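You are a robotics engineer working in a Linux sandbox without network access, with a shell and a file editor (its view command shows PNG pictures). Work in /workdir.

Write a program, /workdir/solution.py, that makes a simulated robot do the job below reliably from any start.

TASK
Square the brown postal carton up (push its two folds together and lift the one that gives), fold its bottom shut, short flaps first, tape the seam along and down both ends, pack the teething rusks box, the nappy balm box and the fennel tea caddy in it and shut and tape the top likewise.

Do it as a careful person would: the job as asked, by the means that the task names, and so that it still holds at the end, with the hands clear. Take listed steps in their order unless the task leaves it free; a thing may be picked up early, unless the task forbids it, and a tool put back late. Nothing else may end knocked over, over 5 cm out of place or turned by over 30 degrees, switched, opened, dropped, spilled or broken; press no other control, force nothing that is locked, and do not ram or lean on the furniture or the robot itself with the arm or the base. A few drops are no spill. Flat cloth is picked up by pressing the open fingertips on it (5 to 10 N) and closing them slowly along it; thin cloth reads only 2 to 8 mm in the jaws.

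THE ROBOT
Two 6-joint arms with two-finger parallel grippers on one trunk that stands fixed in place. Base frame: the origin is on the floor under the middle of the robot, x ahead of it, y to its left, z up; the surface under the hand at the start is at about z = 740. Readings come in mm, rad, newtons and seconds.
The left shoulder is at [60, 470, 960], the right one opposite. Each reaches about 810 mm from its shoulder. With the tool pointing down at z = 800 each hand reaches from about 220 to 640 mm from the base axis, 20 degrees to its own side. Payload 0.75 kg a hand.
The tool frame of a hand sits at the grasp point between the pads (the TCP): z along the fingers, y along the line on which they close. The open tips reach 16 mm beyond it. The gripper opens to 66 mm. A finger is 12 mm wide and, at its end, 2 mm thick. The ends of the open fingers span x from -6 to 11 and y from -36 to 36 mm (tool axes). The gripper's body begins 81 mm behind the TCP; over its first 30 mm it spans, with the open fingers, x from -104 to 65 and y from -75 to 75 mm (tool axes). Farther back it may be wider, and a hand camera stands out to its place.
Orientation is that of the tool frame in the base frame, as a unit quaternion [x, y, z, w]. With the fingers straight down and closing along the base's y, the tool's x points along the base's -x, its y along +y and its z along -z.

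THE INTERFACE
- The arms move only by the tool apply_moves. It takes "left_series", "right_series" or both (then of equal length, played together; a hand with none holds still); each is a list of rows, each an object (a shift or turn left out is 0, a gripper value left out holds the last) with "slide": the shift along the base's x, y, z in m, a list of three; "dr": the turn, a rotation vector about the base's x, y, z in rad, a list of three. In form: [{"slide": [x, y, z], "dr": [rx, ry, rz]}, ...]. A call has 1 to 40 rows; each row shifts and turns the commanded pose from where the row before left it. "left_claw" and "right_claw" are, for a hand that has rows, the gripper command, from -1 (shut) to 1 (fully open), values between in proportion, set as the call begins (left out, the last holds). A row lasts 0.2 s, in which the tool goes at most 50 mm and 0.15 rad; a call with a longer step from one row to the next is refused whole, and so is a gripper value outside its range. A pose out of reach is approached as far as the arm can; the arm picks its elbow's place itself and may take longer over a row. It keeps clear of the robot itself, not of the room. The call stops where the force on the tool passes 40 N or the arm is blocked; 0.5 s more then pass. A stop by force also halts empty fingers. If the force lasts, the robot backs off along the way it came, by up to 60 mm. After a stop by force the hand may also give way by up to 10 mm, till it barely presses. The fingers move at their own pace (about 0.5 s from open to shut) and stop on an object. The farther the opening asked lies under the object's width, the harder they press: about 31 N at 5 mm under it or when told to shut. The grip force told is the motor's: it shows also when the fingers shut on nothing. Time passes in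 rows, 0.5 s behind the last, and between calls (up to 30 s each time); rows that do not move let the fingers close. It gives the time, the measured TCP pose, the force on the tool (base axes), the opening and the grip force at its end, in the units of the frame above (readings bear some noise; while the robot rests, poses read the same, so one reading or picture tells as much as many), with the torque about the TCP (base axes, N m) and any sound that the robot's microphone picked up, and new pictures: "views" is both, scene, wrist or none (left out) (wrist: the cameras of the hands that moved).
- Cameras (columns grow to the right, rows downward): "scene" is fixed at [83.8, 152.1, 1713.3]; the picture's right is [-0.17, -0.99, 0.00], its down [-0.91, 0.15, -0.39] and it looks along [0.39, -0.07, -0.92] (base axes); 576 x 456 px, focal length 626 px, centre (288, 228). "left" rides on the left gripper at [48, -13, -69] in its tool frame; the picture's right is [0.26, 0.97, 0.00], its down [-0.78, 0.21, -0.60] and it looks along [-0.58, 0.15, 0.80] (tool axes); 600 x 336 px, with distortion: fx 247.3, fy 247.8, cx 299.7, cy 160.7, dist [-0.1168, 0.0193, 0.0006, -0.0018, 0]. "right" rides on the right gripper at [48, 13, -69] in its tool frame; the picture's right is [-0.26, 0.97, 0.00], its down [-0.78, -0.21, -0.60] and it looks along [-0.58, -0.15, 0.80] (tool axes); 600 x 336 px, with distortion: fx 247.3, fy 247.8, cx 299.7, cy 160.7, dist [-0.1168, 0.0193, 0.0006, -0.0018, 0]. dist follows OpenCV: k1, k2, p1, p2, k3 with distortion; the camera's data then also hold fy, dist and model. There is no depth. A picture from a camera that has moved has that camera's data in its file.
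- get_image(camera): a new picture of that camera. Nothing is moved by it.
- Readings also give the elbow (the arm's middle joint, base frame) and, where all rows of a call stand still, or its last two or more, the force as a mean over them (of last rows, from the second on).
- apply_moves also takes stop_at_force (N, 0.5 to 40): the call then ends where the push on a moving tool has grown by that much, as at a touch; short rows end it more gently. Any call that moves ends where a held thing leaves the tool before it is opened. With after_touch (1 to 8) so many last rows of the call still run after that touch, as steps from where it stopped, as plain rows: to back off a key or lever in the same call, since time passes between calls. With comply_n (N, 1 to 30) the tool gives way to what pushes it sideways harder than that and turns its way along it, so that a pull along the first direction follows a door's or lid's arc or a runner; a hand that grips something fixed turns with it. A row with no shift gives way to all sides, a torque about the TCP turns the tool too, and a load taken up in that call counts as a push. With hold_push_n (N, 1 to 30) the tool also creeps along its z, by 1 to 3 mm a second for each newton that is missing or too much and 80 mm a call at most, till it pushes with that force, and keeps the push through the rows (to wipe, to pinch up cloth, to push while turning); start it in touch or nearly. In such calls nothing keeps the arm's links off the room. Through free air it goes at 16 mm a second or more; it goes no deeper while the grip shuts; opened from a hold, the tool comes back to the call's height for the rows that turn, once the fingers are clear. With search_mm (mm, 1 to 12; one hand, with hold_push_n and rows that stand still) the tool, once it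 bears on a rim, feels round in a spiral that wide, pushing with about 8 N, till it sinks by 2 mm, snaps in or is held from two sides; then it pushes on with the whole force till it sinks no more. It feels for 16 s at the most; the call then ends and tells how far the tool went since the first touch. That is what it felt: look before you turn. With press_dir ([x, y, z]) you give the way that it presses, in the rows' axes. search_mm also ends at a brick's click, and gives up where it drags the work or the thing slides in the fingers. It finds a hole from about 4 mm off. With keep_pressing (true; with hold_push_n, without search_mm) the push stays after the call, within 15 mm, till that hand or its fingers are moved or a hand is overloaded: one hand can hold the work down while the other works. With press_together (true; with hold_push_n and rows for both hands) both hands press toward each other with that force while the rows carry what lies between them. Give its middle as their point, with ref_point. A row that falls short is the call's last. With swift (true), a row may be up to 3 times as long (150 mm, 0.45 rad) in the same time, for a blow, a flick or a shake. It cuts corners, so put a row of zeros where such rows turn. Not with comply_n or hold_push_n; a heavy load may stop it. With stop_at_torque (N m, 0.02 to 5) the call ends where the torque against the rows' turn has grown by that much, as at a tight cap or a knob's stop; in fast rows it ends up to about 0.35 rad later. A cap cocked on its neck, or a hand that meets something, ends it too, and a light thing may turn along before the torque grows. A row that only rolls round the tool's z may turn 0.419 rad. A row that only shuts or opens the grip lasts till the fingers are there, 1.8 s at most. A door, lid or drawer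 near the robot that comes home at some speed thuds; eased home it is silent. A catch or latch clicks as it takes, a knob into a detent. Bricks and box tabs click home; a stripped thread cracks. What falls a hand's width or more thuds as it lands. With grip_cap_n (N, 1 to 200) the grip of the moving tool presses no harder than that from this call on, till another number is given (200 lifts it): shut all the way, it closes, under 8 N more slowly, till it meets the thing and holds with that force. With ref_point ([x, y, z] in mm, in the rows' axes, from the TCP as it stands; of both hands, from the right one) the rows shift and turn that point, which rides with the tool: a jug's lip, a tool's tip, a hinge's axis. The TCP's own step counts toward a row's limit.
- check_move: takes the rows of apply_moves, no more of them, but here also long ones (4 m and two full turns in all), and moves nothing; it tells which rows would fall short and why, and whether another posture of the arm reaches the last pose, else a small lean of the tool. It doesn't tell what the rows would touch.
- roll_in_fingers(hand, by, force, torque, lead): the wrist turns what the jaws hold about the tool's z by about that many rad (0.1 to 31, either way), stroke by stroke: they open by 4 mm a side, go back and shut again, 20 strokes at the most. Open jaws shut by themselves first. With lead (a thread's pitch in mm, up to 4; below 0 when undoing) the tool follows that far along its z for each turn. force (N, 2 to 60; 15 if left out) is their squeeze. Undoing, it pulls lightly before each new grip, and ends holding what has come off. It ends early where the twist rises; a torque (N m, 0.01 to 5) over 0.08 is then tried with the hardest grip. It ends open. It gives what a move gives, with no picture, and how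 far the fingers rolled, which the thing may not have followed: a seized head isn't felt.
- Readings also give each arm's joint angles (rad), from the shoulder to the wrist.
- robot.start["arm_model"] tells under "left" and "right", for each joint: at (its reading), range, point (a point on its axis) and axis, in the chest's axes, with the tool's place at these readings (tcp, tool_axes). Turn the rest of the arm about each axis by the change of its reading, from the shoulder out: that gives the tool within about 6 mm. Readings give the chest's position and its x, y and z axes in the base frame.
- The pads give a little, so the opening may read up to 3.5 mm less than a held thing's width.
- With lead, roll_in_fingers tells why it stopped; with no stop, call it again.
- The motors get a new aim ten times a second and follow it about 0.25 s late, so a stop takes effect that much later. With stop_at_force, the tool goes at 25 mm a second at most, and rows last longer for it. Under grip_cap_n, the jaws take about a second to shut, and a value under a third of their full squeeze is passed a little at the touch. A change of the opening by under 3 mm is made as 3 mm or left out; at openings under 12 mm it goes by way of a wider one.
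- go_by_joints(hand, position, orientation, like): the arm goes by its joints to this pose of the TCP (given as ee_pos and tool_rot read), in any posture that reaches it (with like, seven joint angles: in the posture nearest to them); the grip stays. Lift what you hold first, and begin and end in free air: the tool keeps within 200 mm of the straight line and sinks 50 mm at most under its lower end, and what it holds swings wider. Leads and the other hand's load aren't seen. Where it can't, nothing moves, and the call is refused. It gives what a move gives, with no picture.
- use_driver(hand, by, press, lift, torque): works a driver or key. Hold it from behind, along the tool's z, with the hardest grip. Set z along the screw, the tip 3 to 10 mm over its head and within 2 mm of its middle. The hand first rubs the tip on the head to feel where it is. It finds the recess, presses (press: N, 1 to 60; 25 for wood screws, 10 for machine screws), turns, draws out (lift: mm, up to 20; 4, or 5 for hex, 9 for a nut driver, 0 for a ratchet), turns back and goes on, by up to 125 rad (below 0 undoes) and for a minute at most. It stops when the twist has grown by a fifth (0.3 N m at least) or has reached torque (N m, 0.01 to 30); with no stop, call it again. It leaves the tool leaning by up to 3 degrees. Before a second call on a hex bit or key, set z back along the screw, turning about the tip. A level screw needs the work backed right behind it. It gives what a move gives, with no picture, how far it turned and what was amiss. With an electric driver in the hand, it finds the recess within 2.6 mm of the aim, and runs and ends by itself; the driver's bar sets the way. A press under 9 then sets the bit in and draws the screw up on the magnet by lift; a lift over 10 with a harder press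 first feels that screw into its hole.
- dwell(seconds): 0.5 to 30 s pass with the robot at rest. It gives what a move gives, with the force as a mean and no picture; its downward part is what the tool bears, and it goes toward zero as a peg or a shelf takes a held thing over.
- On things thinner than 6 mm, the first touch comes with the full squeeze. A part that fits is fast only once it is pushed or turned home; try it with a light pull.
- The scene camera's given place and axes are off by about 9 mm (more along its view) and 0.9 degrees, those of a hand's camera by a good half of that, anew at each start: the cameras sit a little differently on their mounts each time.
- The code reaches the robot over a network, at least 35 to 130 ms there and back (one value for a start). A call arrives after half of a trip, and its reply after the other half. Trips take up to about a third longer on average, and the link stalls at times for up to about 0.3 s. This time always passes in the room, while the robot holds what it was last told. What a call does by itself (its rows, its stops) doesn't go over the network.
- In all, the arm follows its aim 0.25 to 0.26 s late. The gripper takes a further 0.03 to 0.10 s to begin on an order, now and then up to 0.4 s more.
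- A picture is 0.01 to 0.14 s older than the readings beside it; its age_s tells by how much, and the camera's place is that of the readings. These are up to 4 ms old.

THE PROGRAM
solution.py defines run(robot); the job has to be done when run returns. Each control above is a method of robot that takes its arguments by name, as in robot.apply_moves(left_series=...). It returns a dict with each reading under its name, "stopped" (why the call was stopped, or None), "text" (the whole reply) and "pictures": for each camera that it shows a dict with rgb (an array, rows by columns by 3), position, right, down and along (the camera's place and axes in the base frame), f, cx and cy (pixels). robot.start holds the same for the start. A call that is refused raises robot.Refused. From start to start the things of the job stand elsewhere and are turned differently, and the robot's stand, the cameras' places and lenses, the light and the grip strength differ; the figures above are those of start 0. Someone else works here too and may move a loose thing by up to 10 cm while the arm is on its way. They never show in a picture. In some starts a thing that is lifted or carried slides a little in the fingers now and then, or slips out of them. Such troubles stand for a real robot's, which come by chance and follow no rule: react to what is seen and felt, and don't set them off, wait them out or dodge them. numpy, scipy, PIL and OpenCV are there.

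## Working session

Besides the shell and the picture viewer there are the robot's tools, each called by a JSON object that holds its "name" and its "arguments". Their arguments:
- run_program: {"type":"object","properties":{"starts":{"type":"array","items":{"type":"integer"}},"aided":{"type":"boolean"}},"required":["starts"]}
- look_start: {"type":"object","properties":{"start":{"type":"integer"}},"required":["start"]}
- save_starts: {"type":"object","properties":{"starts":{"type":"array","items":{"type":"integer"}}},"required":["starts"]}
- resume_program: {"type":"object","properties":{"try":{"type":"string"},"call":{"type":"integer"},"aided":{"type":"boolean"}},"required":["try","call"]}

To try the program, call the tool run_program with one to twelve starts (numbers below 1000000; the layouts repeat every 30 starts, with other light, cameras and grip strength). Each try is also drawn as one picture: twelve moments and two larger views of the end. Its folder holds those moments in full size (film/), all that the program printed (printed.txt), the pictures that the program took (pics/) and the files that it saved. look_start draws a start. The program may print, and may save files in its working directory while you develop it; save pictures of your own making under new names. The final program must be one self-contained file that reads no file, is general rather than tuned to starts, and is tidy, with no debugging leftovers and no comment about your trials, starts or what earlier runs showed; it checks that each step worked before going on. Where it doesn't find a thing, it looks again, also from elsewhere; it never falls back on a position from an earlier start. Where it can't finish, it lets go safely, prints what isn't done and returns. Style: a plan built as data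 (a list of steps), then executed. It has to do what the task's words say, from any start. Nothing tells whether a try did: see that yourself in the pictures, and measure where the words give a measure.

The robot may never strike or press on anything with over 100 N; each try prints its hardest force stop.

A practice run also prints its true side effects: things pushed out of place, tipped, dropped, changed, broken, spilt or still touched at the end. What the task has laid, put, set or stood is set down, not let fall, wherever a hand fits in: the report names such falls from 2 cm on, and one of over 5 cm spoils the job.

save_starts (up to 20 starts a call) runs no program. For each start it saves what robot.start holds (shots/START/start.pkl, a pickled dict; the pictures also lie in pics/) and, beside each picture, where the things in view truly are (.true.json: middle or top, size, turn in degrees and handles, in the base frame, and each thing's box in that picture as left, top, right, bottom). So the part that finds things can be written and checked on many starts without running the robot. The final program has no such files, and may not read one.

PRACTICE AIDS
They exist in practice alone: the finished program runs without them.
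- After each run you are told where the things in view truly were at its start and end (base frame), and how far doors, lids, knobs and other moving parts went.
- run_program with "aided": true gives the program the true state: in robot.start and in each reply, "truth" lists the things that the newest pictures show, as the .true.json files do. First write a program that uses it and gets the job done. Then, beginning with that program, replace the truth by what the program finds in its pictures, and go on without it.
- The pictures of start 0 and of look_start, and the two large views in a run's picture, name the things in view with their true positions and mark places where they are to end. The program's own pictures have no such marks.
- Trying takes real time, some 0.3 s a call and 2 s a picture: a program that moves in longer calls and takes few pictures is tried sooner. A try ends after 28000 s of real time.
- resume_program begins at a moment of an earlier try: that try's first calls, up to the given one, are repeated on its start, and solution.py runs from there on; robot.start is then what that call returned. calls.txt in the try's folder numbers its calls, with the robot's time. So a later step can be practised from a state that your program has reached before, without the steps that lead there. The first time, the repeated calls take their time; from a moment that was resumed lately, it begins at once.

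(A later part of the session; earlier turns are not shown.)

```bash
cd /workdir; cat dev/ov.py; cat dev/f/e_eyes.py; dev/LS 086
```

```text
# ================================================================ DEV OVERLAY
import pickle, os, time, traceback
np.set_printoptions(precision=1, suppress=True, linewidth=200)
def log(*a):
    with open('log.txt', 'a') as f: f.write(' '.join(' '.join(str(x) for x in a).split()).replace('[ ', '[') + '\n')
def I(v): return np.round(v).astype(int)
class Rec:
    def __init__(s, robot):
        s.r = robot; s.start = s.last = robot.start; s.Refused = robot.Refused; s.n = CFG.get('call', 0); s.T = {}; s.pics = {}
    def __getattr__(s, name):
        def call(**kw):
            r = getattr(s.r, name)(**kw); s.n += 1
            if name == 'get_image':
                s.pics.update(r['pictures']); s.T.update({t['name'].replace('brown postal carton', 'c'): t for t in r.get('truth', [])})
            else:
                s.last = r; s.T = {}; s.pics = {}
                if r['stopped']: log(s.n, 'STOP', r['stopped'][:90])
                if r.get('heard') and 'rip' not in r['heard']: log(s.n, 'HEARD', r['heard'])
            return r
        return call
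def true_carton(T, like):
    P, Q, D, E = [], [], [], []; th = np.nan; fl = np.full(8, np.nan)
    for k, sg in (('c left wall', 0), ('c right wall', 0), ('c back wall', 1)):
        if k in T: th = 180 - T[k]['now'] if sg else T[k]['now']
    if np.isnan(th): th = 2 if like.opening < 6 else 88
    d = vec(cosd(th), 0, sind(th)); mid = dict(front=-86.75 * d, back=86.75 * d, left=-121.75 * X, right=121.75 * X); ax = dict(front=-X, back=X, left=d, right=-d)
    if th < 12 and 'c' in T: return Carton('lying', *T['c']['centre'][:2], T['c']['yaw'], th)
    for k, t in T.items():
        w = k.split()
        if k == 'c': P.append(mid['front']); Q.append(t['centre'])
        elif w[0] == 'c' and w[-1] == 'wall': P.append(mid[w[1]]); Q.append(t['centre'])
        elif w[0] == 'c' and w[-1] == 'flap':
            e = 1 if w[2] == 'top' else -1; fl[list(mid).index(w[1]) + 2 + 2 * e] = t['now']
            P.append(mid[w[1]] + e * Y * (47 if w[1] in ('left', 'right') else 50.5)); Q.append(t['pivot']); D.append(-e * ax[w[1]] * 60); E.append(vec(*t['axis']) * 60)
    if len(P) < 2 or not D: return None
    P, Q = np.array(P), np.array(Q); R = Rotation.align_vectors(np.r_[Q - Q.mean(0), E], np.r_[P - P.mean(0), D])[0].as_matrix(); G = Q.mean(0) - R @ P.mean(0)
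    k = np.argmax(np.abs(R[2]))
    if k == 2:
        if 'c' in T: return Carton('lying', *T['c']['centre'][:2], T['c']['yaw'], th)
        return Carton('lying', *(G - 86.75 * R @ d)[:2], heading(R[:, 0]), th)
    if k == 0: st = 'on end'; up = R[:, 1]; n = R[:, 0] * np.sign(R[2, 0]); yaw = heading(-up)
    else:
        st = 'upright' if R[2, 1] > 0 else 'inverted'; up = R[:, 1] * np.sign(R[2, 1]); n = R[:, 0] * np.sign(R[:, 0] @ rot(Z, like.yaw)[:, 0]); yaw = heading(n)
    f = fl[4:] if up @ R[:, 1] > 0 else fl[:4]
    return Carton(st, G[0], G[1], yaw, th if up @ R[:, 1] > 0 else 180 - th, *(f[:2] if np.cross(n, up) @ R[:, 2] > 0 else f[1::-1]), *(f[2:] if n @ R[:, 0] > 0 else f[:1:-1]))
def true_thing(T, thing):
    t = [t for k, t in T.items() if thing.name in k]
    if t: return thing._replace(x=t[0]['centre'][0], y=t[0]['centre'][1], yaw=thing.yaw + (wrap(t[0]['yaw'] - thing.yaw, thing.period) if thing.period else 0))
def true_gun(T, pose):
    g = T.get('red tape gun'); Rk = pose.axes @ GUN_GRIP.axes.T
    if not g: return None
    c = vec(*g['centre']); d = vec(*g['handles'][0]) - c; z = unit(Rk[:, 2] * vec(1, 1, 0) + 1e-6 * X) * sind(g['tilt']) + Z * cosd(g['tilt'])
    return Pose(c, Rotation.align_vectors([d, z * 60], [vec(-93.7, -17.5, 0), Z * 60])[0].as_matrix())
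THINGS = {t.name: t for t in (RUSKS, BALM, CADDY, GUN)}
def plain(v):
    if isinstance(v, Thing): return ('Thing', v.name, *v[-3:])
    if isinstance(v, (Carton, Pose, Load)): return (type(v).__name__, *v)
    if isinstance(v, (list, tuple)): return [plain(u) for u in v]
    if isinstance(v, dict): return {k: plain(u) for k, u in v.items()}
    return v
def fancy(v):
    if isinstance(v, tuple): return Thing(*THINGS[v[1]][:-3], *v[2:]) if v[0] == 'Thing' else globals()[v[0]](*v[1:])
    if isinstance(v, list): return [fancy(u) for u in v]
    if isinstance(v, dict): return {k: fancy(u) for k, u in v.items()}
    return v
def eye_state(e): return plain({k: v for k, v in e.__dict__.items() if k not in ('robot', 'arms', 'finger_views')})
def dump(e, kind, args, state):
    r = e.robot
    if not CFG.get('dump', 1): return
    pics = {c: {**p, 'rgb': cv2.imencode('.png', p['rgb'])[1]} for c, p in r.pics.items()}
    with open('cases.pkl', 'ab') as f: pickle.dump(dict(kind=kind, n=r.n, step=CFG.get('now'), args=plain(args), eyes=state, pics=pics, T=r.T, readings={k: v for k, v in r.last.items() if k not in ('pictures', 'text', 'truth', 'arm_model')}), f)
def fmt(c): return '%s %s' % (c.stance, I(np.nan_to_num(vec(*c[1:]), nan=999))) if c else 'None'
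_carton, _thing, _held = Eyes.carton, Eyes.thing, getattr(Eyes, 'held_gun', None)
def e_carton(e, expected, cameras):
    st = eye_state(e); t0 = time.process_time(); err = None
    try: c = _carton(e, expected, cameras)
    except Trouble as x: c, err = None, x
    t = true_carton(e.robot.T, c or expected[0]); dump(e, 'carton', (expected, list(cameras)), st)
    log(e.robot.n, 'carton', len(cameras) + 1, fmt(t or c), *(('err', np.nan_to_num(vec(*c[1:4]) - vec(*t[1:4])), I(np.nan_to_num(vec(*c[4:]) - vec(*t[4:])))) if c and t else ('' if c else 'UNSEEN',)), '%.1fs' % (time.process_time() - t0))
    if 'c' in CFG['truth'] and t: return Carton(t.stance, *np.where(np.isnan(t[1:]), expected[0][1:], t[1:]))
    if err: raise err
    return c
def e_thing(e, camera, thing, reach):
    st = eye_state(e); c = _thing(e, camera, thing, reach); t = true_thing(e.robot.T, thing); dump(e, 'thing', (camera, thing, reach), st)
    log(e.robot.n, thing.name[:8], I((t or c)[-3:]) if t or c else '', *(('err', vec(*c[-3:]) - vec(*t[-3:])) if c and t else ('' if c else 'UNSEEN',)))
    return t if 't' in CFG['truth'] else c
def e_held(e, *args):
    st = eye_state(e)
    try: r = _held(e, *args)
    finally: dump(e, 'held', args, st)
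    t = true_gun(e.robot.T, e.arms.right.pose); CFG['gun'] = (r[0], t)
    return (t, *r[1:]) if 'g' in CFG['truth'] and t else r
Eyes.carton, Eyes.thing, Eyes.held_gun = e_carton, e_thing, e_held
_col = Eyes.colour_at
def e_col(e, camera, colour, *groups):
    st = eye_state(e); r = _col(e, camera, colour, *groups); dump(e, 'colour', (camera, colour, groups), st)
    if len(r) == 1: log(e.robot.n, 'COLOUR', colour, 'median %.2f' % np.nanmedian(r[0]), (r[0] < .7).sum(), 'of', np.isfinite(r[0]).sum())
    else: log(e.robot.n, 'COLOUR tape', I(np.nan_to_num(100 * (np.minimum(r[1], r[2]) - np.fmin(r[0], r[3])), nan=999)))
    return r
Eyes.colour_at = e_col
_span = Squaring.span
def s_span(s):
    v = _span(s); log(s.arms.robot.n, 'span %.1f' % v); return v
Squaring.span = s_span
_tgo = Taping.go
def t_go(s, *W, **kw):
    r = _tgo(s, *W, **kw); c, t = CFG['gun']; R = s.arms.robot; site = s.site(); loc = lambda g: site.axes.T @ (g.position + g.axes @ ROLLER - site.position); w = W[-1]
    tc = true_carton(R.T, s.job.carton); pit = lambda g: np.degrees(np.arctan2(-g.axes[2, 0], g.axes[:, 0] @ site.axes[:, 0])); est = loc(c)
    if tc and t: site = moved(tc.site(), 5.25 * Z)
    log(R.n, 'T', I(w[:3]), w[3] if len(w) > 3 else '', '>', *((I(loc(t)), 'p%.0f' % pit(t), 'e', I(est - loc(t))) if t else (I(est), 'p%.0f' % pit(c))), 'M%.1f' % R.last['right_ft_torque'][1], 'w%.0f' % s.arms.right.opening, 'D%d' % np.linalg.norm(forward('right', s.arms.right.joints).wrist - shoulder('right')), R.last.get('heard') or '')
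    return r
Taping.go = t_go
LIM = vec([-3.05, 3.05], [-1.81, 1.22], [0.035, 3.1], [-3.05, 3.05], [-1.83, 2.19], [-3.05, 3.05])
_aims = Hand.aims
def h_aims(h, poses):
    q = h.joints
    for p in [h.goal] + poses:
        q1 = inverse(h.name, p, q)
        if (q1 < LIM[:, 0]).any() or (q1 > LIM[:, 1]).any() or np.abs(q1 - q).max() > .6 or q1[2] < .3: log('!! joints', h.name, I(p.position), I(np.degrees(q)), I(np.degrees(q1))); break
        q = q1
    return _aims(h, poses)
Hand.aims = h_aims
_go = Arms.go
def a_go(a, *args, **kw):
    if CFG.get('boom') and a.robot.n >= CFG['boom']: CFG['boom'] = None; raise Trouble('injected')
    _go(a, *args, **kw)
    with open('moves.txt', 'a') as f:
        for n, h in a.hands.items():
            if n in kw: f.write(' '.join(('%d %s %s e%s %.1f F%s w%.1f' % (a.robot.n, n[0], I(h.tip), h.pose.position - h.goal.position, np.degrees(np.linalg.norm(to_rotvec(h.pose.axes @ h.goal.axes.T))), I(h.force), h.opening)).split()).replace('[ ', '[') + '\n')
Arms.go = a_go
_job = Job.__init__
def j_init(job, robot):
    if 'state' not in CFG: return _job(job, robot)
    S = pickle.loads(CFG['state'])
    if 'left_ee_pos' not in robot.start: robot.start = robot.last = {**robot.start, **S['readings']}
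    _job(job, robot)
    job.__dict__.update(fancy(S['job'])); job.eyes.__dict__.update(fancy(S['eyes']))
    for n, h in job.arms.hands.items(): h.__dict__.update(fancy(S[n]))
Job.__init__ = j_init
def logged(i, step):
    def action(job, *a):
        r = job.arms.robot; CFG['now'] = step.action.__name__
        S = dict(job=plain({k: v for k, v in job.__dict__.items() if k not in ('arms', 'eyes', 'put_back', 'carried', 'mishaps')}), eyes=eye_state(job.eyes), readings={k: v for k, v in r.last.items() if k not in ('pictures', 'text', 'truth', 'arm_model')}, **{n: plain(h.__dict__) for n, h in job.arms.hands.items()})
        with open('steps.pkl', 'ab') as f: pickle.dump((r.n, i, pickle.dumps(S)), f)
        log('=====', i, step.action.__name__, 'call', r.n, 't%d' % r.last['time_s'])
        if i > CFG.get('until', 99): raise SystemError('until')
        F = CFG.setdefault('faults', min(CFG.get('fault', [(0, {})]), key=lambda k: np.linalg.norm(np.r_[r.start['left_ee_pos'], r.start['right_ee_pos']] - k[0]))[1])
        CFG['boom'] = r.n + F.pop(i) if i in F else None
        try: return step.action(job, *a)
        except Trouble as x:
            log('TROUBLE', x); CFG['boom'] = None
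            if CFG.get('halt'): raise SystemError('halt')
            raise
    return step._replace(action=action)
PLAN[:] = [logged(i, s) if i >= CFG.get('first', 0) else s._replace(action=lambda *a: None) for i, s in enumerate(PLAN)]
_run = run
def run(robot):
    try: _run(Rec(robot)); log('===== END')
    except Exception as x: log('FAILED', repr(x), [(f.name, f.lineno) for f in traceback.extract_tb(x.__traceback__)[-4:]])
# ---------------------------------------------------------------- looking

# What the robot learns about itself from its pictures, with how far each number may be off at first: the scene
# camera's error, and for each hand its joints' offsets and its camera's error in the tool's axes.
SCENE = slice(0, 6)
JOINTS = {"left": slice(6, 12), "right": slice(18, 24)}
MOUNT = {"left": slice(12, 18), "right": slice(24, 30)}
FIRST_DOUBT = np.r_[0.8, 0.8, 0.8, 9, 9, 15, [0.6, 0.5, 0.5, 1.5, 1.5, 1.5, 0.4, 0.4, 0.4, 1, 1, 1] * 2]
# How far a camera may be off beyond that in any one picture.
SCENE_DOUBT, HAND_DOUBT = np.repeat([0.03, 0.4], 3), np.repeat([0.25, 0.8], 3)

Model = namedtuple("Model", "parts guess sigma handicap", defaults=[0])


class Eyes:
    """The three cameras, and what is known of how they and the arms truly sit."""

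    def __init__(self, robot, arms):
        self.robot, self.arms = robot, arms
        self.whites = {}
        self.errors, self.cov = np.zeros(30), np.diag(FIRST_DOUBT ** 2)

    def picture(self, camera):
        return self.robot.get_image(camera=camera)["pictures"][camera]

    def calibrate(self):
        """From over the table: each hand camera's mount by its open fingers, and each camera's tint by the table."""
        self.whites["scene"] = View(self.picture("scene")).white
        for name, hand in self.arms.hands.items():
            view = View(self.picture(name))
            self.whites[name] = view.white
            view.into(inverted(hand.reading), ZERO)
            view.blind = place(fingers(hand.opening, 31, 60, 2, "robot"), *BASE[:2])
            tips = place(fingers(hand.opening, 0, 35), *BASE[:2])
            self.errors[MOUNT[name]] = fit({0: view}, lambda x: tips, np.zeros(6), np.diag([0.1] * 3 + [36] * 3)).x

    def view(self, camera):
        """A new picture. Its `links` tell how its camera's error hangs on the robot's errors."""
        view = View(self.picture(camera), self.whites[camera])
        view.blind = [part for name, hand in self.arms.hands.items() if name != camera for part in arm_parts(hand)]
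        view.links = np.zeros((6, 30))
        if camera in HANDS:
            hand = self.arms.hands[camera]
            view.into(inverted(hand.reading), ZERO)
            view.correct(self.errors[MOUNT[camera]])
            view.into(hand.pose, hand.pose.position)
            view.blind += place(fingers(hand.opening, -1, 80, 1.5, "robot"), *hand.pose[:2])
            jacobian = forward(camera, hand.joints).jacobian
            view.links[:, JOINTS[camera]] = np.r_[jacobian[3:], np.radians(1000 * jacobian[:3])]
            view.links[:, MOUNT[camera]] = np.kron(np.eye(2), hand.pose.axes)
            view.doubt = HAND_DOUBT
        else:
            view.correct(self.errors[SCENE])
            view.links[:, SCENE] = np.eye(6)
            view.doubt = SCENE_DOUBT
        return view

    def locate(self, views, models, finalists=1):
        """Fits the models to the first view and the best few to all views, and learns from where the cameras turn out
        to be with the best one. Gives that model's index and parameters, which the cameras' errors follow, or None."""
        count = len(models[0].guess)
        places = {count + 6 * k: view for k, view in enumerate(views)}
        links = np.vstack([np.zeros((count, 30))] + [view.links for view in views])
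        guesses = [np.r_[model.guess, np.zeros(6 * len(views))] for model in models]
        covs = [links @ self.cov @ links.T + np.diag(np.hstack([model.sigma] + [view.doubt for view in views]) ** 2)
                for model in models]
        fits = [fit({count: views[0]}, model.parts, *prior) for model, *prior in zip(models, guesses, covs)]

        def merit(index):
            return fits[index].score - models[index].handicap

        best = sorted(range(len(models)), key=merit)[-finalists:]
        for index in best if views[1:] else ():
            found = fits[index]
            for k in list(places)[1:]:
                found = fit({k: places[k]}, models[index].parts, found.x, found.cov)
            fits[index] = fit(places, models[index].parts, guesses[index], covs[index], found.x)
        index = max(best, key=merit)
        found, guess, cov = fits[index], guesses[index], covs[index]
        if np.sort(found.found)[len(views) // 2] < 0.5:
            return None
        gain = self.cov @ links.T @ np.linalg.pinv(cov)
        self.errors = self.errors + gain @ (found.x - guess)
        self.cov = mix(self.cov - gain @ (cov - found.cov) @ gain.T, np.diag(FIRST_DOUBT ** 2), 0.004)
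        for name, hand in self.arms.hands.items():
            hand.correct(np.radians(self.errors[JOINTS[name]]))
        return index, found.x

    def carton(self, expected, cameras):
        """The carton, taken to be about as in one of the expected states, or shifted from there."""
        def model(carton):
            flat, lying = carton.opening < 6, carton.stance == "lying"
            return Model(lambda x: Carton(carton.stance, *x[:8]).parts(), carton[1:],
                         [15, 15, 4, 0.5 if flat else 6 if lying else 2] + [0 if lying else 8] * 4,
                         0 if carton == expected[0] else 2 if carton in expected else 5)

        views = [self.view(camera) for camera in ("scene", *cameras)]
        guesses = [*expected, *(search(views[0], carton, "kraft", 160, range(-35, 36, 7)) for carton in expected)]
        found = self.locate(views, [model(carton) for carton in guesses], len(expected))
        check(found, "the carton isn't to be seen as expected")
        return Carton(guesses[found[0]].stance, *found[1][:8])

    def thing(self, camera, thing, reach):
        """A thing that is about where it is given, or up to `reach` from there; None if it isn't seen."""
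        view = self.view(camera)
        rough = search(view, thing, thing.colour, reach, range(-thing.period // 2, thing.period // 2 + 1, 10))
        found = self.locate([view], [Model(lambda x: Thing(*thing[:-3], *x[:3]).parts(), guess[-3:],
                                           [8, 8, 6 if thing.period else 0]) for guess in (thing, rough)])
        if found:
            x, y, yaw = found[1][:3]
            return thing._replace(x=x, y=y, yaw=thing.yaw + wrap(yaw - thing.yaw, thing.period or 360))

    def held_gun(self, carton, slip):
        """The gun in the right hand, the carton under it, and the gun's `slip`: its turn and shift in the fingers."""
        hand = self.arms.right.pose

        def gun(x):
            axes = from_rotvec(np.radians(x[9:12])) @ hand.axes @ GUN_GRIP.axes.T @ from_rotvec(np.radians(x[3:6]))
            return Pose(hand.position + x[12:15] + axes @ (x[6:9] - GUN_GRIP.position), axes)

        def shut(x):
            return Carton(carton.stance, *x[:3], carton.opening, 89.5, 89.5, 92, 92)

        def parts(x):
            return place(GUN.solids, *gun(x)[:2]) + shut(x).parts()

        models = [Model(parts, np.r_[carton[1:4], slip + [0, 0, turn, 0, 0, 0]], [3, 3, 1, 1, 1, 4, 3, 0.7, 2])
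                  for turn in range(-18, 19, 6)]
        models.append(Model(parts, np.r_[carton[1:4], slip], [3, 3, 1, 2, 6, 6, 10, 1, 8], 4))
        found = self.locate([self.view(camera) for camera in ("right", "scene", "left")], models)
        check(found, "the tape gun isn't to be seen in the hand")
        return gun(found[1]), shut(found[1]), found[1][3:9]

    def colour_at(self, camera, colour, *groups):
        """For each group of points: how like the colour the picture is at those that it shows."""
        view, likes = self.view(camera), []
        for points in groups:
            depth = np.linalg.norm(points - view.eye, axis=1)
            pixels = view.project(points)
            seen = view.inside(pixels) & (cast(view.blind, view.eye, (points - view.eye) / depth[:, None])[0] > depth)
            likes.append(np.where(seen, view.read(view.likeness(colour), pixels), np.nan))
        return likes
## 086_start31
2 square_up: TROUBLE injected
3 stand_up: TROUBLE injected
4 spread_long_flaps: !! joints right [477 6 996] [34 56 27 54 86 -53] [34 65 11 55 92 -45]
4 spread_long_flaps: TROUBLE the right hand can't reach [481. 6. 994.]
4 spread_long_flaps: !! joints right [477 6 996] [34 56 28 54 85 -54] [34 65 11 55 92 -45]
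4 spread_long_flaps: TROUBLE the right hand can't reach [481. 6. 994.]
4 spread_long_flaps: TROUBLE the right hand can't reach [476. 8. 996.]
4 spread_long_flaps: !! joints right [475 8 996] [35 55 30 54 84 -54] [34 65 11 55 91 -44]
4 spread_long_flaps: TROUBLE the right hand can't reach [479. 9. 994.]
END
## 086_start32
: !! joints right [352 10 978] [59 57 13 0 111 58] [59 56 15 0 110 58]
0 survey: !! joints right [352 10 978] [59 57 13 0 111 58] [59 56 15 0 110 58]
2 square_up: TROUBLE injected
2 square_up: 69 carton 3 lying [164 -72 -75 26 0 0 0 0] UNSEEN 6.9s
2 square_up: 74 carton 3 lying [165 -71 -75 24 0 0 0 0] UNSEEN 0.8s
2 square_up: TROUBLE the carton isn't to be seen as expected
2 square_up: 83 carton 3 lying [168 -71 -75 21 0 0 0 0] UNSEEN 7.5s
2 square_up: 88 carton 3 lying [168 -71 -75 21 0 0 0 0] UNSEEN 0.8s
2 square_up: TROUBLE the carton isn't to be seen as expected
2 square_up: 97 carton 3 lying [170 -71 -76 20 0 0 0 0] UNSEEN 7.4s
2 square_up: 102 carton 3 lying [170 -71 -76 20 0 0 0 0] UNSEEN 0.7s
2 square_up: TROUBLE the carton isn't to be seen as expected
2 square_up: 111 carton 3 lying [170 -71 -76 20 0 0 0 0] UNSEEN 7.5s
END
## 086_start33
1 drag_into_reach: TROUBLE injected
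2 square_up: TROUBLE injected
7 fold_bottom_long_flaps: TROUBLE injected
9 tape_seam: TROUBLE injected
12 pack: 507 STOP stopped in row 5 (left hand): the held thing left the tool; the commanded pose is now the
12 pack: TROUBLE stopped in row 5 (left hand): the held thing left the tool; the commanded pose is now the measured one
14 pack: TROUBLE injected
15 slide: TROUBLE injected
19 hold_shut: TROUBLE injected
20 tape_seam: TROUBLE injected
END
## 086_start34
2 square_up: TROUBLE injected
2 square_up: 68 STOP stopped in row 7 (right hand): the held thing left the tool; the commanded pose is now the
2 square_up: TROUBLE the fingers met nothing
2 square_up: TROUBLE the fingers met nothing
2 square_up: TROUBLE the fingers met nothing
END
```

```bash
cd /workdir; cat dev/f/d_models.py; for s in 31 32 34; do echo "#### $s"; cat runs/086_start$s/printed.txt; cut -c1-150 runs/086_start$s/log.txt | grep -v "^!!" | tail -n +8 | head -60; done
```

```text
# ---------------------------------------------------------------- what the things look like

def fingers(opening, first, last, margin=0.0, colour="dark"):
    """Both fingers in the tool's axes, from `first` to `last` mm behind their tips."""
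    def section(side, back):
        inner, outer = opening / 2 - 0.15 + 0.06 * back, opening / 2 + 1.25 + 0.4 * back
        return rectangle((-1.4 - 0.28 * back - margin, 8.5 + 0.217 * back + margin),
                         (side * (inner - margin), side * (outer + margin)))
    return [Solid(section(side, last), 16 - last, 16 - first, colour, section(side, first)) for side in (1, -1)]


# Half the carton's length and width between the middles of its walls, half its walls' heights, and its flaps' length.
LONG, WIDE, LONG_WALL, SHORT_WALL, FLAP = 121.75, 86.75, 50.5, 47.0, 86.0
LONG_PANELS = (block((-120, 120), (-LONG_WALL, LONG_WALL), (0, 3.5), "kraft"),
               block((-119, 119), (0, FLAP), (-1.75, 1.75), "kraft"), LONG_WALL)
SHORT_PANELS = (block((-85, 85), (-SHORT_WALL, SHORT_WALL), (0, 3.5), "kraft"),
                block((-82, 82), (0, FLAP), (-1.75, 1.75), "kraft"), SHORT_WALL)


# For each way that the carton rests: the height of its middle (lying: of its lower wall), its axes, and the angles of
# the flaps at the end that isn't being worked on.
STANCES = {
    "lying": (3.8, np.eye(3), (0, 0, 0, 0)),
    "inverted": (136.5, rot(X, 90), (0, 0, 0, 0)),
    "on end": (123.5, rot(Y, -90) @ rot(X, 90), (90, 90, 92, 92)),
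    "upright": (52.25, rot(X, 90), (90, 90, 92, 92)),
}


class Carton(namedtuple("Carton", "stance x y yaw opening left right near far", defaults=[89, 0, 0, 0, 0])):
    """`opening` is the angle between the walls (2 flat, 90 square). The last four are the angles by which the long
    (left, right) and the short (near, far) flaps of the end that is being worked on are folded in."""

    def frame(self):
        """At the middle: x along a long wall, y along the folds, z across."""
        height, tilt, _ = STANCES[self.stance]
        axes = rot(Z, self.yaw) @ tilt
        rise = 85 * axes @ vec(cosd(self.opening), 0, sind(self.opening)) if self.stance == "lying" else 0
        return Pose(vec(self.x, self.y, TABLE + height) + rise, axes)

    def site(self):
        """The frame to work in. Lying: on the table under the lower wall. Standing: x along the seam, y to its left,
        z up from the hinges of the upper short flaps."""
        if self.stance == "lying":
            return Pose(vec(self.x, self.y, TABLE), rot(Z, self.yaw))
        return within(self.frame(), Pose(SHORT_WALL * Y, rot(X, -90)))

    def is_near(self, x, y, yaw, distance, angle):
        return np.hypot(self.x - x, self.y - y) < distance and abs(wrap(self.yaw - yaw)) < angle

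    def parts(self):
        middle, axes, _ = self.frame()
        slant = vec(cosd(self.opening), 0, sind(self.opening))
        across = np.cross(Y, slant)
        walls = ((LONG_PANELS, -85 * slant, -Z), (LONG_PANELS, 85 * slant, Z),
                 (SHORT_PANELS, -120 * X, -across), (SHORT_PANELS, 120 * X, across))
        parts = []
        for ((wall, flap, height), centre, out), *angles in zip(walls, STANCES[self.stance][2], self[-4:]):
            parts.append(Part(middle + axes @ centre, axes @ axes_zy(out, Y), wall))
            for end, angle in zip((-Y, Y), angles):
                turned = axes_zy(out * cosd(angle) + end * sind(angle), end * cosd(angle) - out * sind(angle))
                parts.append(Part(middle + axes @ (centre + 1.75 * out + height * end), axes @ turned, flap))
        return parts


class Thing(namedtuple("Thing", "name solids colour level period x y yaw", defaults=[0, 0, 0])):
    """Something to pick up. It is found by `colour`, has its origin at the height `level`, and looks the same
    again after a turn by `period` (0: by any angle)."""

    def site(self):
        return Pose(vec(self.x, self.y, self.level), rot(Z, self.yaw))

    def parts(self):
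        return place(self.solids, *self.site()[:2])


RUSKS = Thing("teething rusks box", [block((-52.5, 52.5), (-23, 23), (0, 69.5)),
                                     block((-52.5, 52.5), (-23, 23), (69.5, 70), "yellow")],
              "yellow", 744, 180, yaw=-90)
BALM = Thing("nappy balm box", [block((-55, 55), (-20, 20), (0, 32), "blue"),
                                block((-55, 55), (-20, -8), (32, 34), "blue"),
                                block((-55, 55), (-8, 20), (32, 34))], "blue", 744, 180, yaw=-90)
CADDY = Thing("fennel tea caddy", [drum(0, 0, 26.5, (0, 66), "green"),
                                   drum(0, 0, 26.5, (66, 72))], "green", 744, 0, yaw=-90)

# The tape gun's axes: x from the handle to the nose, y from the roller's side to the roll's, z along the roll.
GUN = Thing("tape gun", [bar((-153.5, -24.3), (-28.2, -7.6), (-16.5, 16.5), 5, "red"),
                         drum(34, 9.4, 53, (-23.9, 24.3), "orange"), drum(34, 9.4, 36.5, (-24.2, 24.6), "red"),
                         drum(141.5, -51, 11.8, (-25, 23.2), "dark"),
                         Solid([(-32, -31), (65, -39), (70, 25), (-32, 25)], -28.5, -26, ""),
                         Solid([(65, -39), (146, -56), (151, -42), (70, 25)], -28.5, -26, "")], "red", 769, 360)
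GUN_GRIP = Pose(vec(-44, -17.5, 2), rot(Y, -12) @ DOWN)

HAND_BODY = [block((-38, 26), (-80, 80), (-112, -76), "robot"), block((-40, 32), (-42, 42), (-235, -105), "robot"),
             block((20, 74), (-30, 30), (-104, -66), "robot"), block((-110, -35), (-28, 28), (-165, -82), "robot")]
ARM_LINK = block((-45, 45), (-45, 45), (-40, 340), "robot")


def arm_parts(hand):
    """Rough, generous shapes of an arm: what lies behind them can't be seen."""
    arm = forward(hand.name, hand.joints)
    parts = place(HAND_BODY + fingers(hand.opening, -2, 92, 4, "robot"), arm.position, arm.axes)
    for first, last in ((shoulder(hand.name), arm.elbow), (arm.elbow, arm.wrist)):
        parts.append(Part(first, axes_zy(last - first, np.cross(Z, last - first)), ARM_LINK))
    return parts


#### 31
Trying to square the carton up: injected.
Trying to stand it bottom up: injected.
After that: the left hand can't reach [ 410.  102. 1063.].
Trying to spread the long bottom flaps: the right hand can't reach [481.   6. 994.].
Trying to spread the long bottom flaps: the right hand can't reach [481.   6. 994.].
Trying to spread the long bottom flaps: the right hand can't reach [476.   8. 996.].
Trying to spread the long bottom flaps: the right hand can't reach [479.   9. 994.].
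Not done: spread the long bottom flaps; fold the short bottom flaps; turn the seam toward the gun; fold the long bottom flaps; hold the bottom shut; tape the bottom; tip the carton over; set it on its bottom; pack the teething rusks box; pack the nappy balm box; pack the fennel tea caddy; turn the carton for its short flaps; fold the short top flaps; turn the seam toward the gun; fold the long top flaps; hold the top shut; tape the top; take the hands away
===== 2 square_up call 30 t35
35 carton 3 lying [319 17 -90 2 0 0 0 0] err [0.7 -1. -0.9] [0 0 0 0 0] 0.7s
51 span 411.9
53 span 404.8
TROUBLE injected
62 carton 3 lying [320 30 -91 2 0 0 0 0] err [0.5 -0.5 -0.6] [0 0 0 0 0] 7.3s
===== 1 drag_into_reach call 62 t84
===== 2 square_up call 62 t84
67 carton 3 lying [320 30 -91 2 0 0 0 0] err [1.1 -1. -0.7] [0 0 0 0 0] 0.7s
82 span 411.5
84 span 403.9
85 span 395.1
105 carton 1 lying [412 -55 -89 88 0 0 0 0] err [0.3 -2. -0.8] [1 0 0 0 0] 0.6s
===== 3 stand_up call 105 t233
111 carton 3 lying [412 -55 -89 88 0 0 0 0] err [3.7 -3. -0.4] [1 0 0 0 0] 0.9s
TROUBLE injected
123 carton 3 inverted [354 30 99 91 0 0 -12 -7] err [1.4 -0.9 -0.2] [0 0 1 0 0] 5.6s
126 carton 3 inverted [354 30 99 91 0 0 -12 -7] err [1.6 -0.9 -0.2] [0 0 1 0 0] 4.1s
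129 carton 3 inverted [354 30 99 91 0 0 -12 -7] err [1.7 -0.7 -0.2] [0 0 1 0 0] 4.1s
132 carton 3 inverted [354 30 99 91 0 0 -12 -7] err [1.8 -0.5 -0.2] [0 0 1 0 0] 4.2s
135 carton 3 inverted [354 30 99 91 0 0 -12 -7] err [1.9 -0.4 -0.2] [0 -1 0 0 0] 4.0s
===== 2 square_up call 135 t266
===== 3 stand_up call 135 t266
===== 4 spread_long_flaps call 135 t266
141 carton 3 inverted [354 30 99 91 0 0 -12 -7] err [0.2 -0.9 0.2] [0 0 -1 0 0] 0.9s
TROUBLE the right hand can't reach [481. 6. 994.]
152 carton 3 inverted [355 30 99 92 0 -1 -12 -7] err [2.1 -0.3 -0.3] [0 -1 0 -1 0] 4.0s
155 carton 3 inverted [355 30 99 92 0 -1 -12 -7] err [2.1 -0.1 -0.3] [0 -1 0 -1 0] 4.2s
158 carton 3 inverted [355 30 99 92 0 -1 -12 -7] err [2.1 0. -0.3] [0 -1 0 -1 0] 4.1s
161 carton 3 inverted [355 30 99 92 0 -1 -12 -7] err [2.3 0.1 -0.3] [0 -1 0 -1 0] 4.3s
164 carton 3 inverted [355 30 99 92 0 -1 -12 -7] err [2.3 0.4 -0.3] [0 -1 0 -1 0] 4.3s
===== 4 spread_long_flaps call 164 t315
170 carton 3 inverted [355 30 99 92 0 -1 -12 -7] err [-0.6 -0.3 0.2] [0 1 -1 -1 0] 0.9s
TROUBLE the right hand can't reach [481. 6. 994.]
181 carton 3 inverted [354 32 99 93 0 -1 -11 -7] err [2.1 0.2 -0.2] [0 -1 0 -1 0] 4.3s
184 carton 3 inverted [354 32 99 93 0 -1 -11 -7] err [2.2 0.5 -0.2] [0 -1 0 -1 0] 4.2s
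187 carton 3 inverted [354 32 99 93 0 -1 -11 -7] err [2.2 0.5 -0.3] [0 -1 0 -1 0] 4.4s
190 carton 3 inverted [354 32 99 93 0 -1 -11 -7] err [2.2 0.6 -0.2] [0 -1 0 -1 0] 3.9s
193 carton 3 inverted [354 32 99 93 0 -1 -11 -7] err [2.2 0.9 -0.2] [0 -1 0 -1 0] 4.2s
===== 4 spread_long_flaps call 193 t363
199 carton 3 inverted [354 32 99 93 0 -1 -11 -7] err [-0.5 -0.2 0.1] [0 1 -1 -2 0] 0.9s
TROUBLE the right hand can't reach [476. 8. 996.]
210 carton 3 inverted [353 34 98 91 0 -1 -12 -7] err [2.1 0.7 -0.3] [0 -1 0 -1 1] 4.0s
213 carton 3 inverted [353 34 98 91 0 -1 -12 -7] err [2.1 0.8 -0.3] [0 -1 0 -2 1] 3.8s
216 carton 3 inverted [353 34 98 91 0 -1 -12 -7] err [2. 1.3 -0.3] [0 -1 0 -2 1] 4.0s
219 carton 3 inverted [353 34 98 91 0 -1 -12 -7] err [1.9 1.4 -0.3] [0 -1 0 -2 1] 3.7s
222 carton 3 inverted [353 34 98 91 0 -1 -12 -7] err [1.9 1.5 -0.3] [0 -1 0 -2 1] 3.8s
===== 4 spread_long_flaps call 222 t411
228 carton 3 inverted [353 34 98 91 0 -1 -12 -7] err [0.1 0.2 -0.1] [0 0 -1 -2 0] 0.9s
TROUBLE the right hand can't reach [479. 9. 994.]
239 carton 3 inverted [355 36 98 92 0 -1 -13 -7] err [1.4 1.4 -0.1] [0 -1 0 -2 1] 4.0s
242 carton 3 inverted [355 36 98 92 0 -1 -13 -7] err [1.3 1.6 -0.2] [0 -1 0 -2 1] 3.5s
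245 carton 3 inverted [355 36 98 92 0 -1 -13 -7] err [1.3 1.7 -0.2] [0 -1 0 -2 1] 3.5s
248 carton 3 inverted [355 36 98 92 0 -1 -13 -7] err [1.4 1.8 -0.2] [0 -1 0 -2 1] 3.8s
251 carton 3 inverted [355 36 98 92 0 -1 -13 -7] err [1.3 2. -0.1] [0 -1 0 -2 1] 3.9s
===== END
#### 32
Trying to square the carton up: injected.
After that: the carton isn't to be seen as expected.
Trying to square the carton up: the carton isn't to be seen as expected.
After that: the carton isn't to be seen as expected.
Trying to square the carton up: the carton isn't to be seen as expected.
After that: the carton isn't to be seen as expected.
Trying to square the carton up: the carton isn't to be seen as expected.
After that: the carton isn't to be seen as expected.
Not done: square the carton up; stand it bottom up; spread the long bottom flaps; fold the short bottom flaps; turn the seam toward the gun; fold the long bottom flaps; hold the bottom shut; tape the bottom; tip the carton over; set it on its bottom; pack the teething rusks box; pack the nappy balm box; pack the fennel tea caddy; turn the carton for its short flaps; fold the short top flaps; turn the seam toward the gun; fold the long top flaps; hold the top shut; tape the top; take the hands away
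33 carton 1 lying [323 23 -91 2 0 0 0 0] err [0.5 -2.2 0.7] [0 0 0 0 0] 0.3s
===== 2 square_up call 33 t35
38 carton 3 lying [323 23 -91 2 0 0 0 0] err [-0.5 -0.7 0.9] [0 0 0 0 0] 0.8s
53 span 412.8
55 span 406.0
56 span 397.0
TROUBLE injected
69 carton 3 lying [164 -72 -75 26 0 0 0 0] UNSEEN 6.9s
===== 1 drag_into_reach call 69 t96
===== 2 square_up call 69 t96
74 carton 3 lying [165 -71 -75 24 0 0 0 0] UNSEEN 0.8s
TROUBLE the carton isn't to be seen as expected
83 carton 3 lying [168 -71 -75 21 0 0 0 0] UNSEEN 7.5s
===== 1 drag_into_reach call 83 t123
===== 2 square_up call 83 t123
88 carton 3 lying [168 -71 -75 21 0 0 0 0] UNSEEN 0.8s
TROUBLE the carton isn't to be seen as expected
97 carton 3 lying [170 -71 -76 20 0 0 0 0] UNSEEN 7.4s
===== 1 drag_into_reach call 97 t151
===== 2 square_up call 97 t151
102 carton 3 lying [170 -71 -76 20 0 0 0 0] UNSEEN 0.7s
TROUBLE the carton isn't to be seen as expected
111 carton 3 lying [170 -71 -76 20 0 0 0 0] UNSEEN 7.5s
===== END
#### 34
Trying to square the carton up: injected.
Trying to square the carton up: the fingers met nothing.
Trying to square the carton up: the fingers met nothing.
Trying to square the carton up: the fingers met nothing.
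Not done: square the carton up; stand it bottom up; spread the long bottom flaps; fold the short bottom flaps; turn the seam toward the gun; fold the long bottom flaps; hold the bottom shut; tape the bottom; tip the carton over; set it on its bottom; pack the teething rusks box; pack the nappy balm box; pack the fennel tea caddy; turn the carton for its short flaps; fold the short top flaps; turn the seam toward the gun; fold the long top flaps; hold the top shut; tape the top; take the hands away
===== 2 square_up call 29 t32
34 carton 3 lying [319 19 -90 2 0 0 0 0] err [1.8 2.7 -0. ] [0 0 0 0 0] 0.7s
49 span 412.4
51 span 405.8
52 span 396.9
TROUBLE injected
68 STOP stopped in row 7 (right hand): the held thing left the tool; the commanded pose is now the
77 carton 3 lying [418 32 -92 36 0 0 0 0] err [-2.6 -0.3 0.1] [1 0 0 0 0] 7.2s
===== 1 drag_into_reach call 77 t112
===== 2 square_up call 77 t112
82 carton 3 lying [418 32 -92 36 0 0 0 0] err [-2.5 2.2 0.3] [0 0 0 0 0] 0.8s
96 span 394.7
98 span 355.0
99 span 369.6
TROUBLE the fingers met nothing
124 carton 3 lying [413 -19 -80 35 0 0 0 0] err [-1.3 1.7 -0.3] [0 0 0 0 0] 7.5s
===== 1 drag_into_reach call 124 t194
===== 2 square_up call 124 t194
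129 carton 3 lying [413 -19 -80 35 0 0 0 0] err [-1.3 1.8 -0.3] [0 0 0 0 0] 0.8s
145 span 396.6
147 span 346.6
148 span 365.6
TROUBLE the fingers met nothing
173 carton 3 lying [417 -23 -90 35 0 0 0 0] err [-2.8 1.8 0.3] [0 0 0 0 0] 7.8s
===== 1 drag_into_reach call 173 t280
===== 2 square_up call 173 t280
178 carton 3 lying [417 -23 -90 35 0 0 0 0] err [-2.5 2.6 0.3] [0 0 0 0 0] 0.8s
191 span 395.3
193 span 355.1
194 span 369.3
TROUBLE the fingers met nothing
219 carton 3 lying [412 -29 -80 35 0 0 0 0] err [-0.8 2.6 0.3] [0 0 0 0 0] 7.6s
===== END
```

```bash
cd /workdir; ls runs/086_start32 runs/086_start32/film | head -40; awk '$1>=53 && $1<=70' runs/086_start32/moves.txt; echo; awk '$1>=49 && $1<=124' runs/086_start34/moves.txt
```

```text
runs/086_start32:
calls.txt
cases.pkl
film
film.png
log.txt
moves.txt
pics
printed.txt
solution.py
steps.pkl

runs/086_start32/film:
00_0s.png
01_9s.png
02_20s.png
03_36s.png
04_50s.png
05_71s.png
06_97s.png
07_109s.png
08_124s.png
09_144s.png
10_164s.png
11_179s.png
53 l [308 160 744] e[-0.3 1.5 -0.5] 0.2 F[-2 9 10] w3.4
53 r [308 -253 751] e[0.6 0.6 0.7] 0.4 F[7 -4 -4] w0.0
54 l [308 161 743] e[-0.3 2.7 -1. ] 0.5 F[-2 10 16] w1.6
54 r [308 -248 778] e[0.5 2.9 4.1] 1.1 F[0 -14 -5] w0.0
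55 l [308 161 743] e[-0.2 2.7 -0.9] 0.5 F[-1 10 16] w1.6
55 r [310 -240 808] e[2.6 3.4 5.4] 1.5 F[-1 -14 -4] w0.0
56 l [308 160 744] e[-0. 1.2 -0.5] 0.1 F[2 3 -1] w4.4
56 r [309 -225 841] e[1.4 -2.4 -0. ] 0.6 F[-2 -7 -5] w0.0
57 l [309 161 744] e[0.7 2.4 -0.2] 0.4 F[-1 4 -2] w4.4
57 r [310 -168 894] e[2.5 0. 4.9] 0.7 F[-6 -8 1] w0.0
58 l [310 162 748] e[1.3 3.3 -1.7] 0.3 F[4 0 -8] w5.2
59 l [398 80 749] e[2.5 3.7 -2.2] 0.7 F[2 2 2] w5.2
59 r [398 -194 914] e[2.4 1.2 5.1] 0.6 F[2 -2 8] w0.0
60 r [398 -194 914] e[2.5 1.4 5.3] 0.8 F[5 0 2] w0.0
61 l [398 80 749] e[1.9 3.6 -2.4] 0.3 F[0 0 2] w5.7
61 r [398 -196 913] e[2.7 -0.5 4.9] 0.7 F[7 0 5] w0.0
62 l [398 79 750] e[2.2 2.8 -1.1] 0.4 F[1 0 4] w18.2
62 r [397 -198 913] e[2.2 -2.4 4.4] 0.7 F[4 0 2] w20.0
63 l [400 106 1006] e[3.9 4. -2. ] 0.6 F[1 1 -6] w19.5
63 r [397 -227 1007] e[1.7 -3.6 -1.2] 0.6 F[2 -1 -6] w19.8
64 l [278 297 986] e[-2.1 -2.5 2. ] 0.5 F[7 -6 1] w19.8
64 r [299 -376 985] e[-0.9 3.6 1. ] 0.7 F[8 4 2] w20.0
65 l [277 299 986] e[-2.8 -0.7 1.8] 0.2 F[2 -2 0] w65.5
65 r [298 -379 985] e[-2.1 1. 1. ] 0.3 F[8 4 3] w66.0
66 l [359 190 1044] e[-1.1 -0.6 -0.5] 0.5 F[-8 8 -5] w65.5
66 r [359 -290 1044] e[-1.1 0.5 -0.2] 0.5 F[-8 -5 -5] w66.0
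70 l [360 188 1044] e[0.2 -1.9 -0. ] 0.5 F[3 -4 5] w5.5
70 r [360 -290 1045] e[-0.1 0.3 0.5] 0.5 F[-2 0 0] w0.0

49 l [306 159 742] e[-0.3 1. -0.4] 0.6 F[-6 10 12] w4.3
49 r [309 -254 753] e[3.1 0.5 2.2] 0.3 F[7 -5 -7] w0.0
50 l [306 159 742] e[-0.2 1.4 -0.6] 0.4 F[-3 10 19] w3.8
50 r [309 -250 779] e[3.1 1.6 4.2] 1.1 F[-2 -18 -5] w0.0
51 l [306 159 741] e[-0.3 1.8 -0.8] 0.4 F[-4 11 17] w2.6
51 r [311 -241 808] e[4.9 2.8 4.6] 1.6 F[-2 -13 -5] w0.0
52 l [306 160 742] e[0. 1.8 0.1] 0.7 F[-4 4 -2] w4.3
52 r [309 -224 844] e[3.4 -0.7 1.4] 0.9 F[0 -6 -5] w0.0
53 l [311 162 742] e[4.7 4.3 0.1] 0.4 F[-3 6 0] w5.2
53 r [310 -169 894] e[3.7 -0.3 3. ] 0.9 F[-4 -8 2] w0.0
54 l [311 162 744] e[4.9 4.5 -2.9] 0.7 F[1 2 -9] w5.2
55 l [399 80 748] e[3.3 3.9 -1.2] 0.5 F[2 2 1] w5.5
55 r [398 -194 915] e[2.9 1.2 5.2] 0.8 F[0 -4 8] w0.0
56 r [398 -194 915] e[2.9 1.2 5.2] 0.8 F[-1 -1 1] w0.0
57 r [397 -192 916] e[1.5 3. 6.2] 0.7 F[4 -1 0] w28.1
58 r [397 -184 916] e[2. 2.4 2.4] 0.4 F[0 -1 4] w28.1
59 r [397 -185 914] e[1.7 1.6 2.1] 0.5 F[1 0 3] w28.1
60 r [397 -186 911] e[2. 1.1 2.1] 0.5 F[3 -2 4] w28.1
61 r [397 -185 910] e[2.1 1.5 3.4] 0.4 F[2 -2 4] w28.1
62 r [398 -185 909] e[2.5 2.1 5. ] 0.7 F[1 -2 7] w28.4
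63 r [397 -183 908] e[1.5 4. 6.7] 1.2 F[0 -2 9] w28.7
64 r [397 -182 908] e[1.6 4.9 9. ] 1.3 F[-2 -4 12] w29.0
65 r [396 -177 909] e[1.2 -0.4 -0.7] 0.8 F[-4 -5 14] w29.3
66 l [398 110 782] e[2. -0.8 -0.5] 0.3 F[6 -5 -7] w6.1
66 r [396 -149 910] e[0.7 -0.6 -1.4] 0.6 F[-4 -3 14] w29.6
67 l [397 236 941] e[1.4 0.1 -1.1] 0.6 F[0 -1 -7] w6.1
69 l [399 236 948] e[2.8 -0.3 5.4] 0.9 F[2 0 -6] w6.1
69 r [397 -146 919] e[2.3 2.2 7.8] 0.7 F[3 0 -4] w27.5
70 l [399 235 949] e[2.9 -0.4 6.6] 1.2 F[3 0 -4] w20.0
70 r [398 -146 920] e[2.5 2.5 8.3] 0.8 F[4 1 -5] w27.5
71 l [398 263 1014] e[2. -0.9 5.5] 1.4 F[1 -1 -7] w20.0
71 r [397 -175 1013] e[2. 0.9 4.9] 0.9 F[1 2 -6] w27.5
72 l [281 301 987] e[0.8 1.2 2.8] 0.8 F[7 -6 2] w20.0
72 r [300 -378 989] e[-0.4 1.5 5. ] 0.6 F[8 3 1] w27.5
73 l [279 301 987] e[-1.5 1.4 2.6] 0.2 F[3 -1 2] w66.1
73 r [299 -381 986] e[-1.4 -0.5 2.4] 0.2 F[7 1 2] w66.1
74 l [363 191 1044] e[3.2 0.9 -0.1] 0.5 F[-7 7 -5] w66.1
74 r [362 -290 1043] e[1.9 0.4 -0.5] 0.4 F[-7 -5 -5] w66.1
78 l [362 188 1045] e[1.7 -1.8 0.7] 0.4 F[1 0 1] w5.8
78 r [362 -288 1044] e[2.2 2.1 -0.1] 0.5 F[3 2 2] w0.0
79 l [403 165 893] e[-2.1 -1.9 2.2] 0.2 F[1 0 4] w5.8
79 r [389 -272 892] e[-1.6 -0.1 1.8] 0.2 F[2 1 4] w0.0
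83 l [404 168 761] e[-0.3 -1.8 -0.9] 0.3 F[2 -1 4] w5.8
83 r [390 -269 761] e[-1.5 -0. -0.1] 0.4 F[2 0 3] w0.0
84 l [405 169 749] e[0.3 -0.3 -0.1] 0.2 F[1 -1 5] w5.8
84 r [386 -270 746] e[-5. -0.4 -2.2] 0.9 F[-5 -3 4] w0.0
85 l [405 170 747] e[-0.1 -0.1 0.6] 0.2 F[1 0 4] w5.8
85 r [387 -270 744] e[-4.7 -0.5 -1.6] 0.9 F[-5 -2 5] w0.0
86 l [404 170 743] e[-0.5 0.1 -0.5] 0.1 F[0 0 4] w5.8
86 r [388 -270 742] e[-3.8 -0.3 -0.8] 0.9 F[-9 -4 9] w0.0
87 l [404 170 742] e[-0.5 0.1 0.7] 0.1 F[-3 2 7] w5.8
87 r [389 -269 742] e[-2.7 0.3 1.4] 0.9 F[-6 -6 13] w0.0
88 l [404 170 742] e[-0.5 0.1 3.1] 0.1 F[-10 8 14] w5.8
89 l [404 170 742] e[-0.4 0.7 -0.1] 0.3 F[3 -3 9] w4.6
89 r [393 -240 836] e[0.7 -0.9 -0.5] 0.6 F[0 0 -7] w0.0
90 r [392 -231 836] e[-0.3 -0.2 -0.9] 0.5 F[-7 -4 1] w0.0
91 r [392 -232 837] e[-0.3 -0.5 -0.4] 0.4 F[-7 -3 1] w0.0
92 r [395 -224 838] e[1.8 -0.9 0.9] 0.3 F[-7 -4 0] w0.0
93 r [394 -220 837] e[0.8 -1.2 -0.2] 0.3 F[-7 -5 2] w0.0
94 r [394 -216 837] e[1.3 -1. -0.3] 0.3 F[-8 -5 2] w0.0
95 r [397 -216 837] e[3.4 -4.8 0.3] 0.7 F[-8 -7 4] w0.0
96 l [404 171 742] e[-0.4 0.8 -0.2] 0.3 F[-5 9 11] w4.1
96 r [398 -211 845] e[5. 5. 7.5] 1.5 F[8 -1 2] w0.0
97 l [404 170 742] e[-0.4 0.4 -0. ] 0.3 F[-2 7 14] w4.9
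97 r [389 -175 875] e[-4.7 25.1 12.8] 3.2 F[0 -3 -2] w0.0
98 l [404 170 742] e[-0.4 0.2 -0. ] 0.4 F[-1 6 14] w5.2
98 r [386 -152 891] e[-8.1 25.9 10.3] 3.1 F[0 0 -7] w0.0
99 l [404 170 742] e[-0.4 0.2 0.4] 0.4 F[0 1 -2] w5.5
99 r [390 -172 882] e[-3.9 6.4 1.4] 0.9 F[3 2 1] w0.0
100 l [404 170 742] e[-0.4 0.3 0.5] 0.3 F[0 1 -2] w5.5
100 r [393 -160 890] e[-1.2 3.2 0.7] 0.6 F[-7 -6 1] w0.0
101 l [404 170 746] e[0.3 0.6 -1.2] 0.1 F[4 -2 -9] w5.5
102 l [394 75 748] e[-0.3 -0.3 -0.8] 0.1 F[2 0 2] w5.5
102 r [395 -200 907] e[-0.1 2.4 -1. ] 0.3 F[2 -1 3] w0.0
103 r [395 -199 907] e[-0.3 3. -0.8] 0.4 F[3 1 -3] w0.0
104 r [393 -199 908] e[-1.6 2.9 -0.2] 0.8 F[-2 -1 -3] w27.8
105 r [396 -192 914] e[1.1 1.8 1.8] 0.5 F[-1 0 3] w27.8
106 r [395 -191 911] e[0.4 2.1 1.5] 0.6 F[1 0 3] w27.8
107 r [396 -191 909] e[0.7 2.6 1.7] 0.6 F[2 -1 4] w27.8
108 r [396 -191 907] e[0.8 2.6 1.6] 0.6 F[2 0 4] w27.8
109 r [396 -191 904] e[0.8 2.9 1.9] 0.6 F[1 -1 4] w27.8
110 r [395 -191 901] e[0.5 2.6 1.1] 0.7 F[2 0 4] w27.8
111 r [395 -191 899] e[0.7 2.1 1.5] 0.7 F[2 0 4] w27.8
112 r [396 -192 896] e[1.1 1.9 1.3] 0.7 F[2 -1 3] w27.8
113 r [397 -192 894] e[2.2 1.8 1.3] 0.5 F[2 -2 4] w27.8
114 r [397 -192 891] e[1.7 1.8 0.8] 0.5 F[1 -1 2] w27.8
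115 r [396 -192 889] e[1. 1.7 1.2] 0.5 F[3 -1 3] w27.8
116 l [393 78 745] e[-1.2 3.3 -3.9] 0.7 F[-3 1 1] w5.5
116 r [396 -193 886] e[0.7 0.2 -1.4] 0.4 F[3 1 2] w27.8
117 l [393 74 748] e[-1.2 -0.6 -0.6] 0.3 F[2 -1 4] w19.4
117 r [396 -194 885] e[1.2 -0.7 -1.9] 0.3 F[2 0 2] w27.8
118 l [395 101 1007] e[0.5 0.3 -0.6] 0.2 F[2 -1 -6] w20.6
118 r [396 -225 1010] e[1.3 -0.5 0.1] 0.3 F[1 1 -7] w28.1
119 l [279 303 987] e[-1.4 2.6 2.7] 0.3 F[6 -5 0] w20.6
119 r [302 -380 986] e[2.3 0. 1.8] 0.3 F[7 3 1] w28.1
120 l [278 301 987] e[-2.5 1.4 2.5] 0.3 F[2 -1 1] w66.1
120 r [299 -381 984] e[-1.2 -0.8 -0. ] 0.3 F[7 2 2] w66.1
121 l [360 190 1043] e[0.3 -0.2 -1. ] 0.4 F[-7 7 -6] w66.1
121 r [358 -290 1043] e[-2.5 -0. -1. ] 0.2 F[-8 -5 -5] w66.1
```

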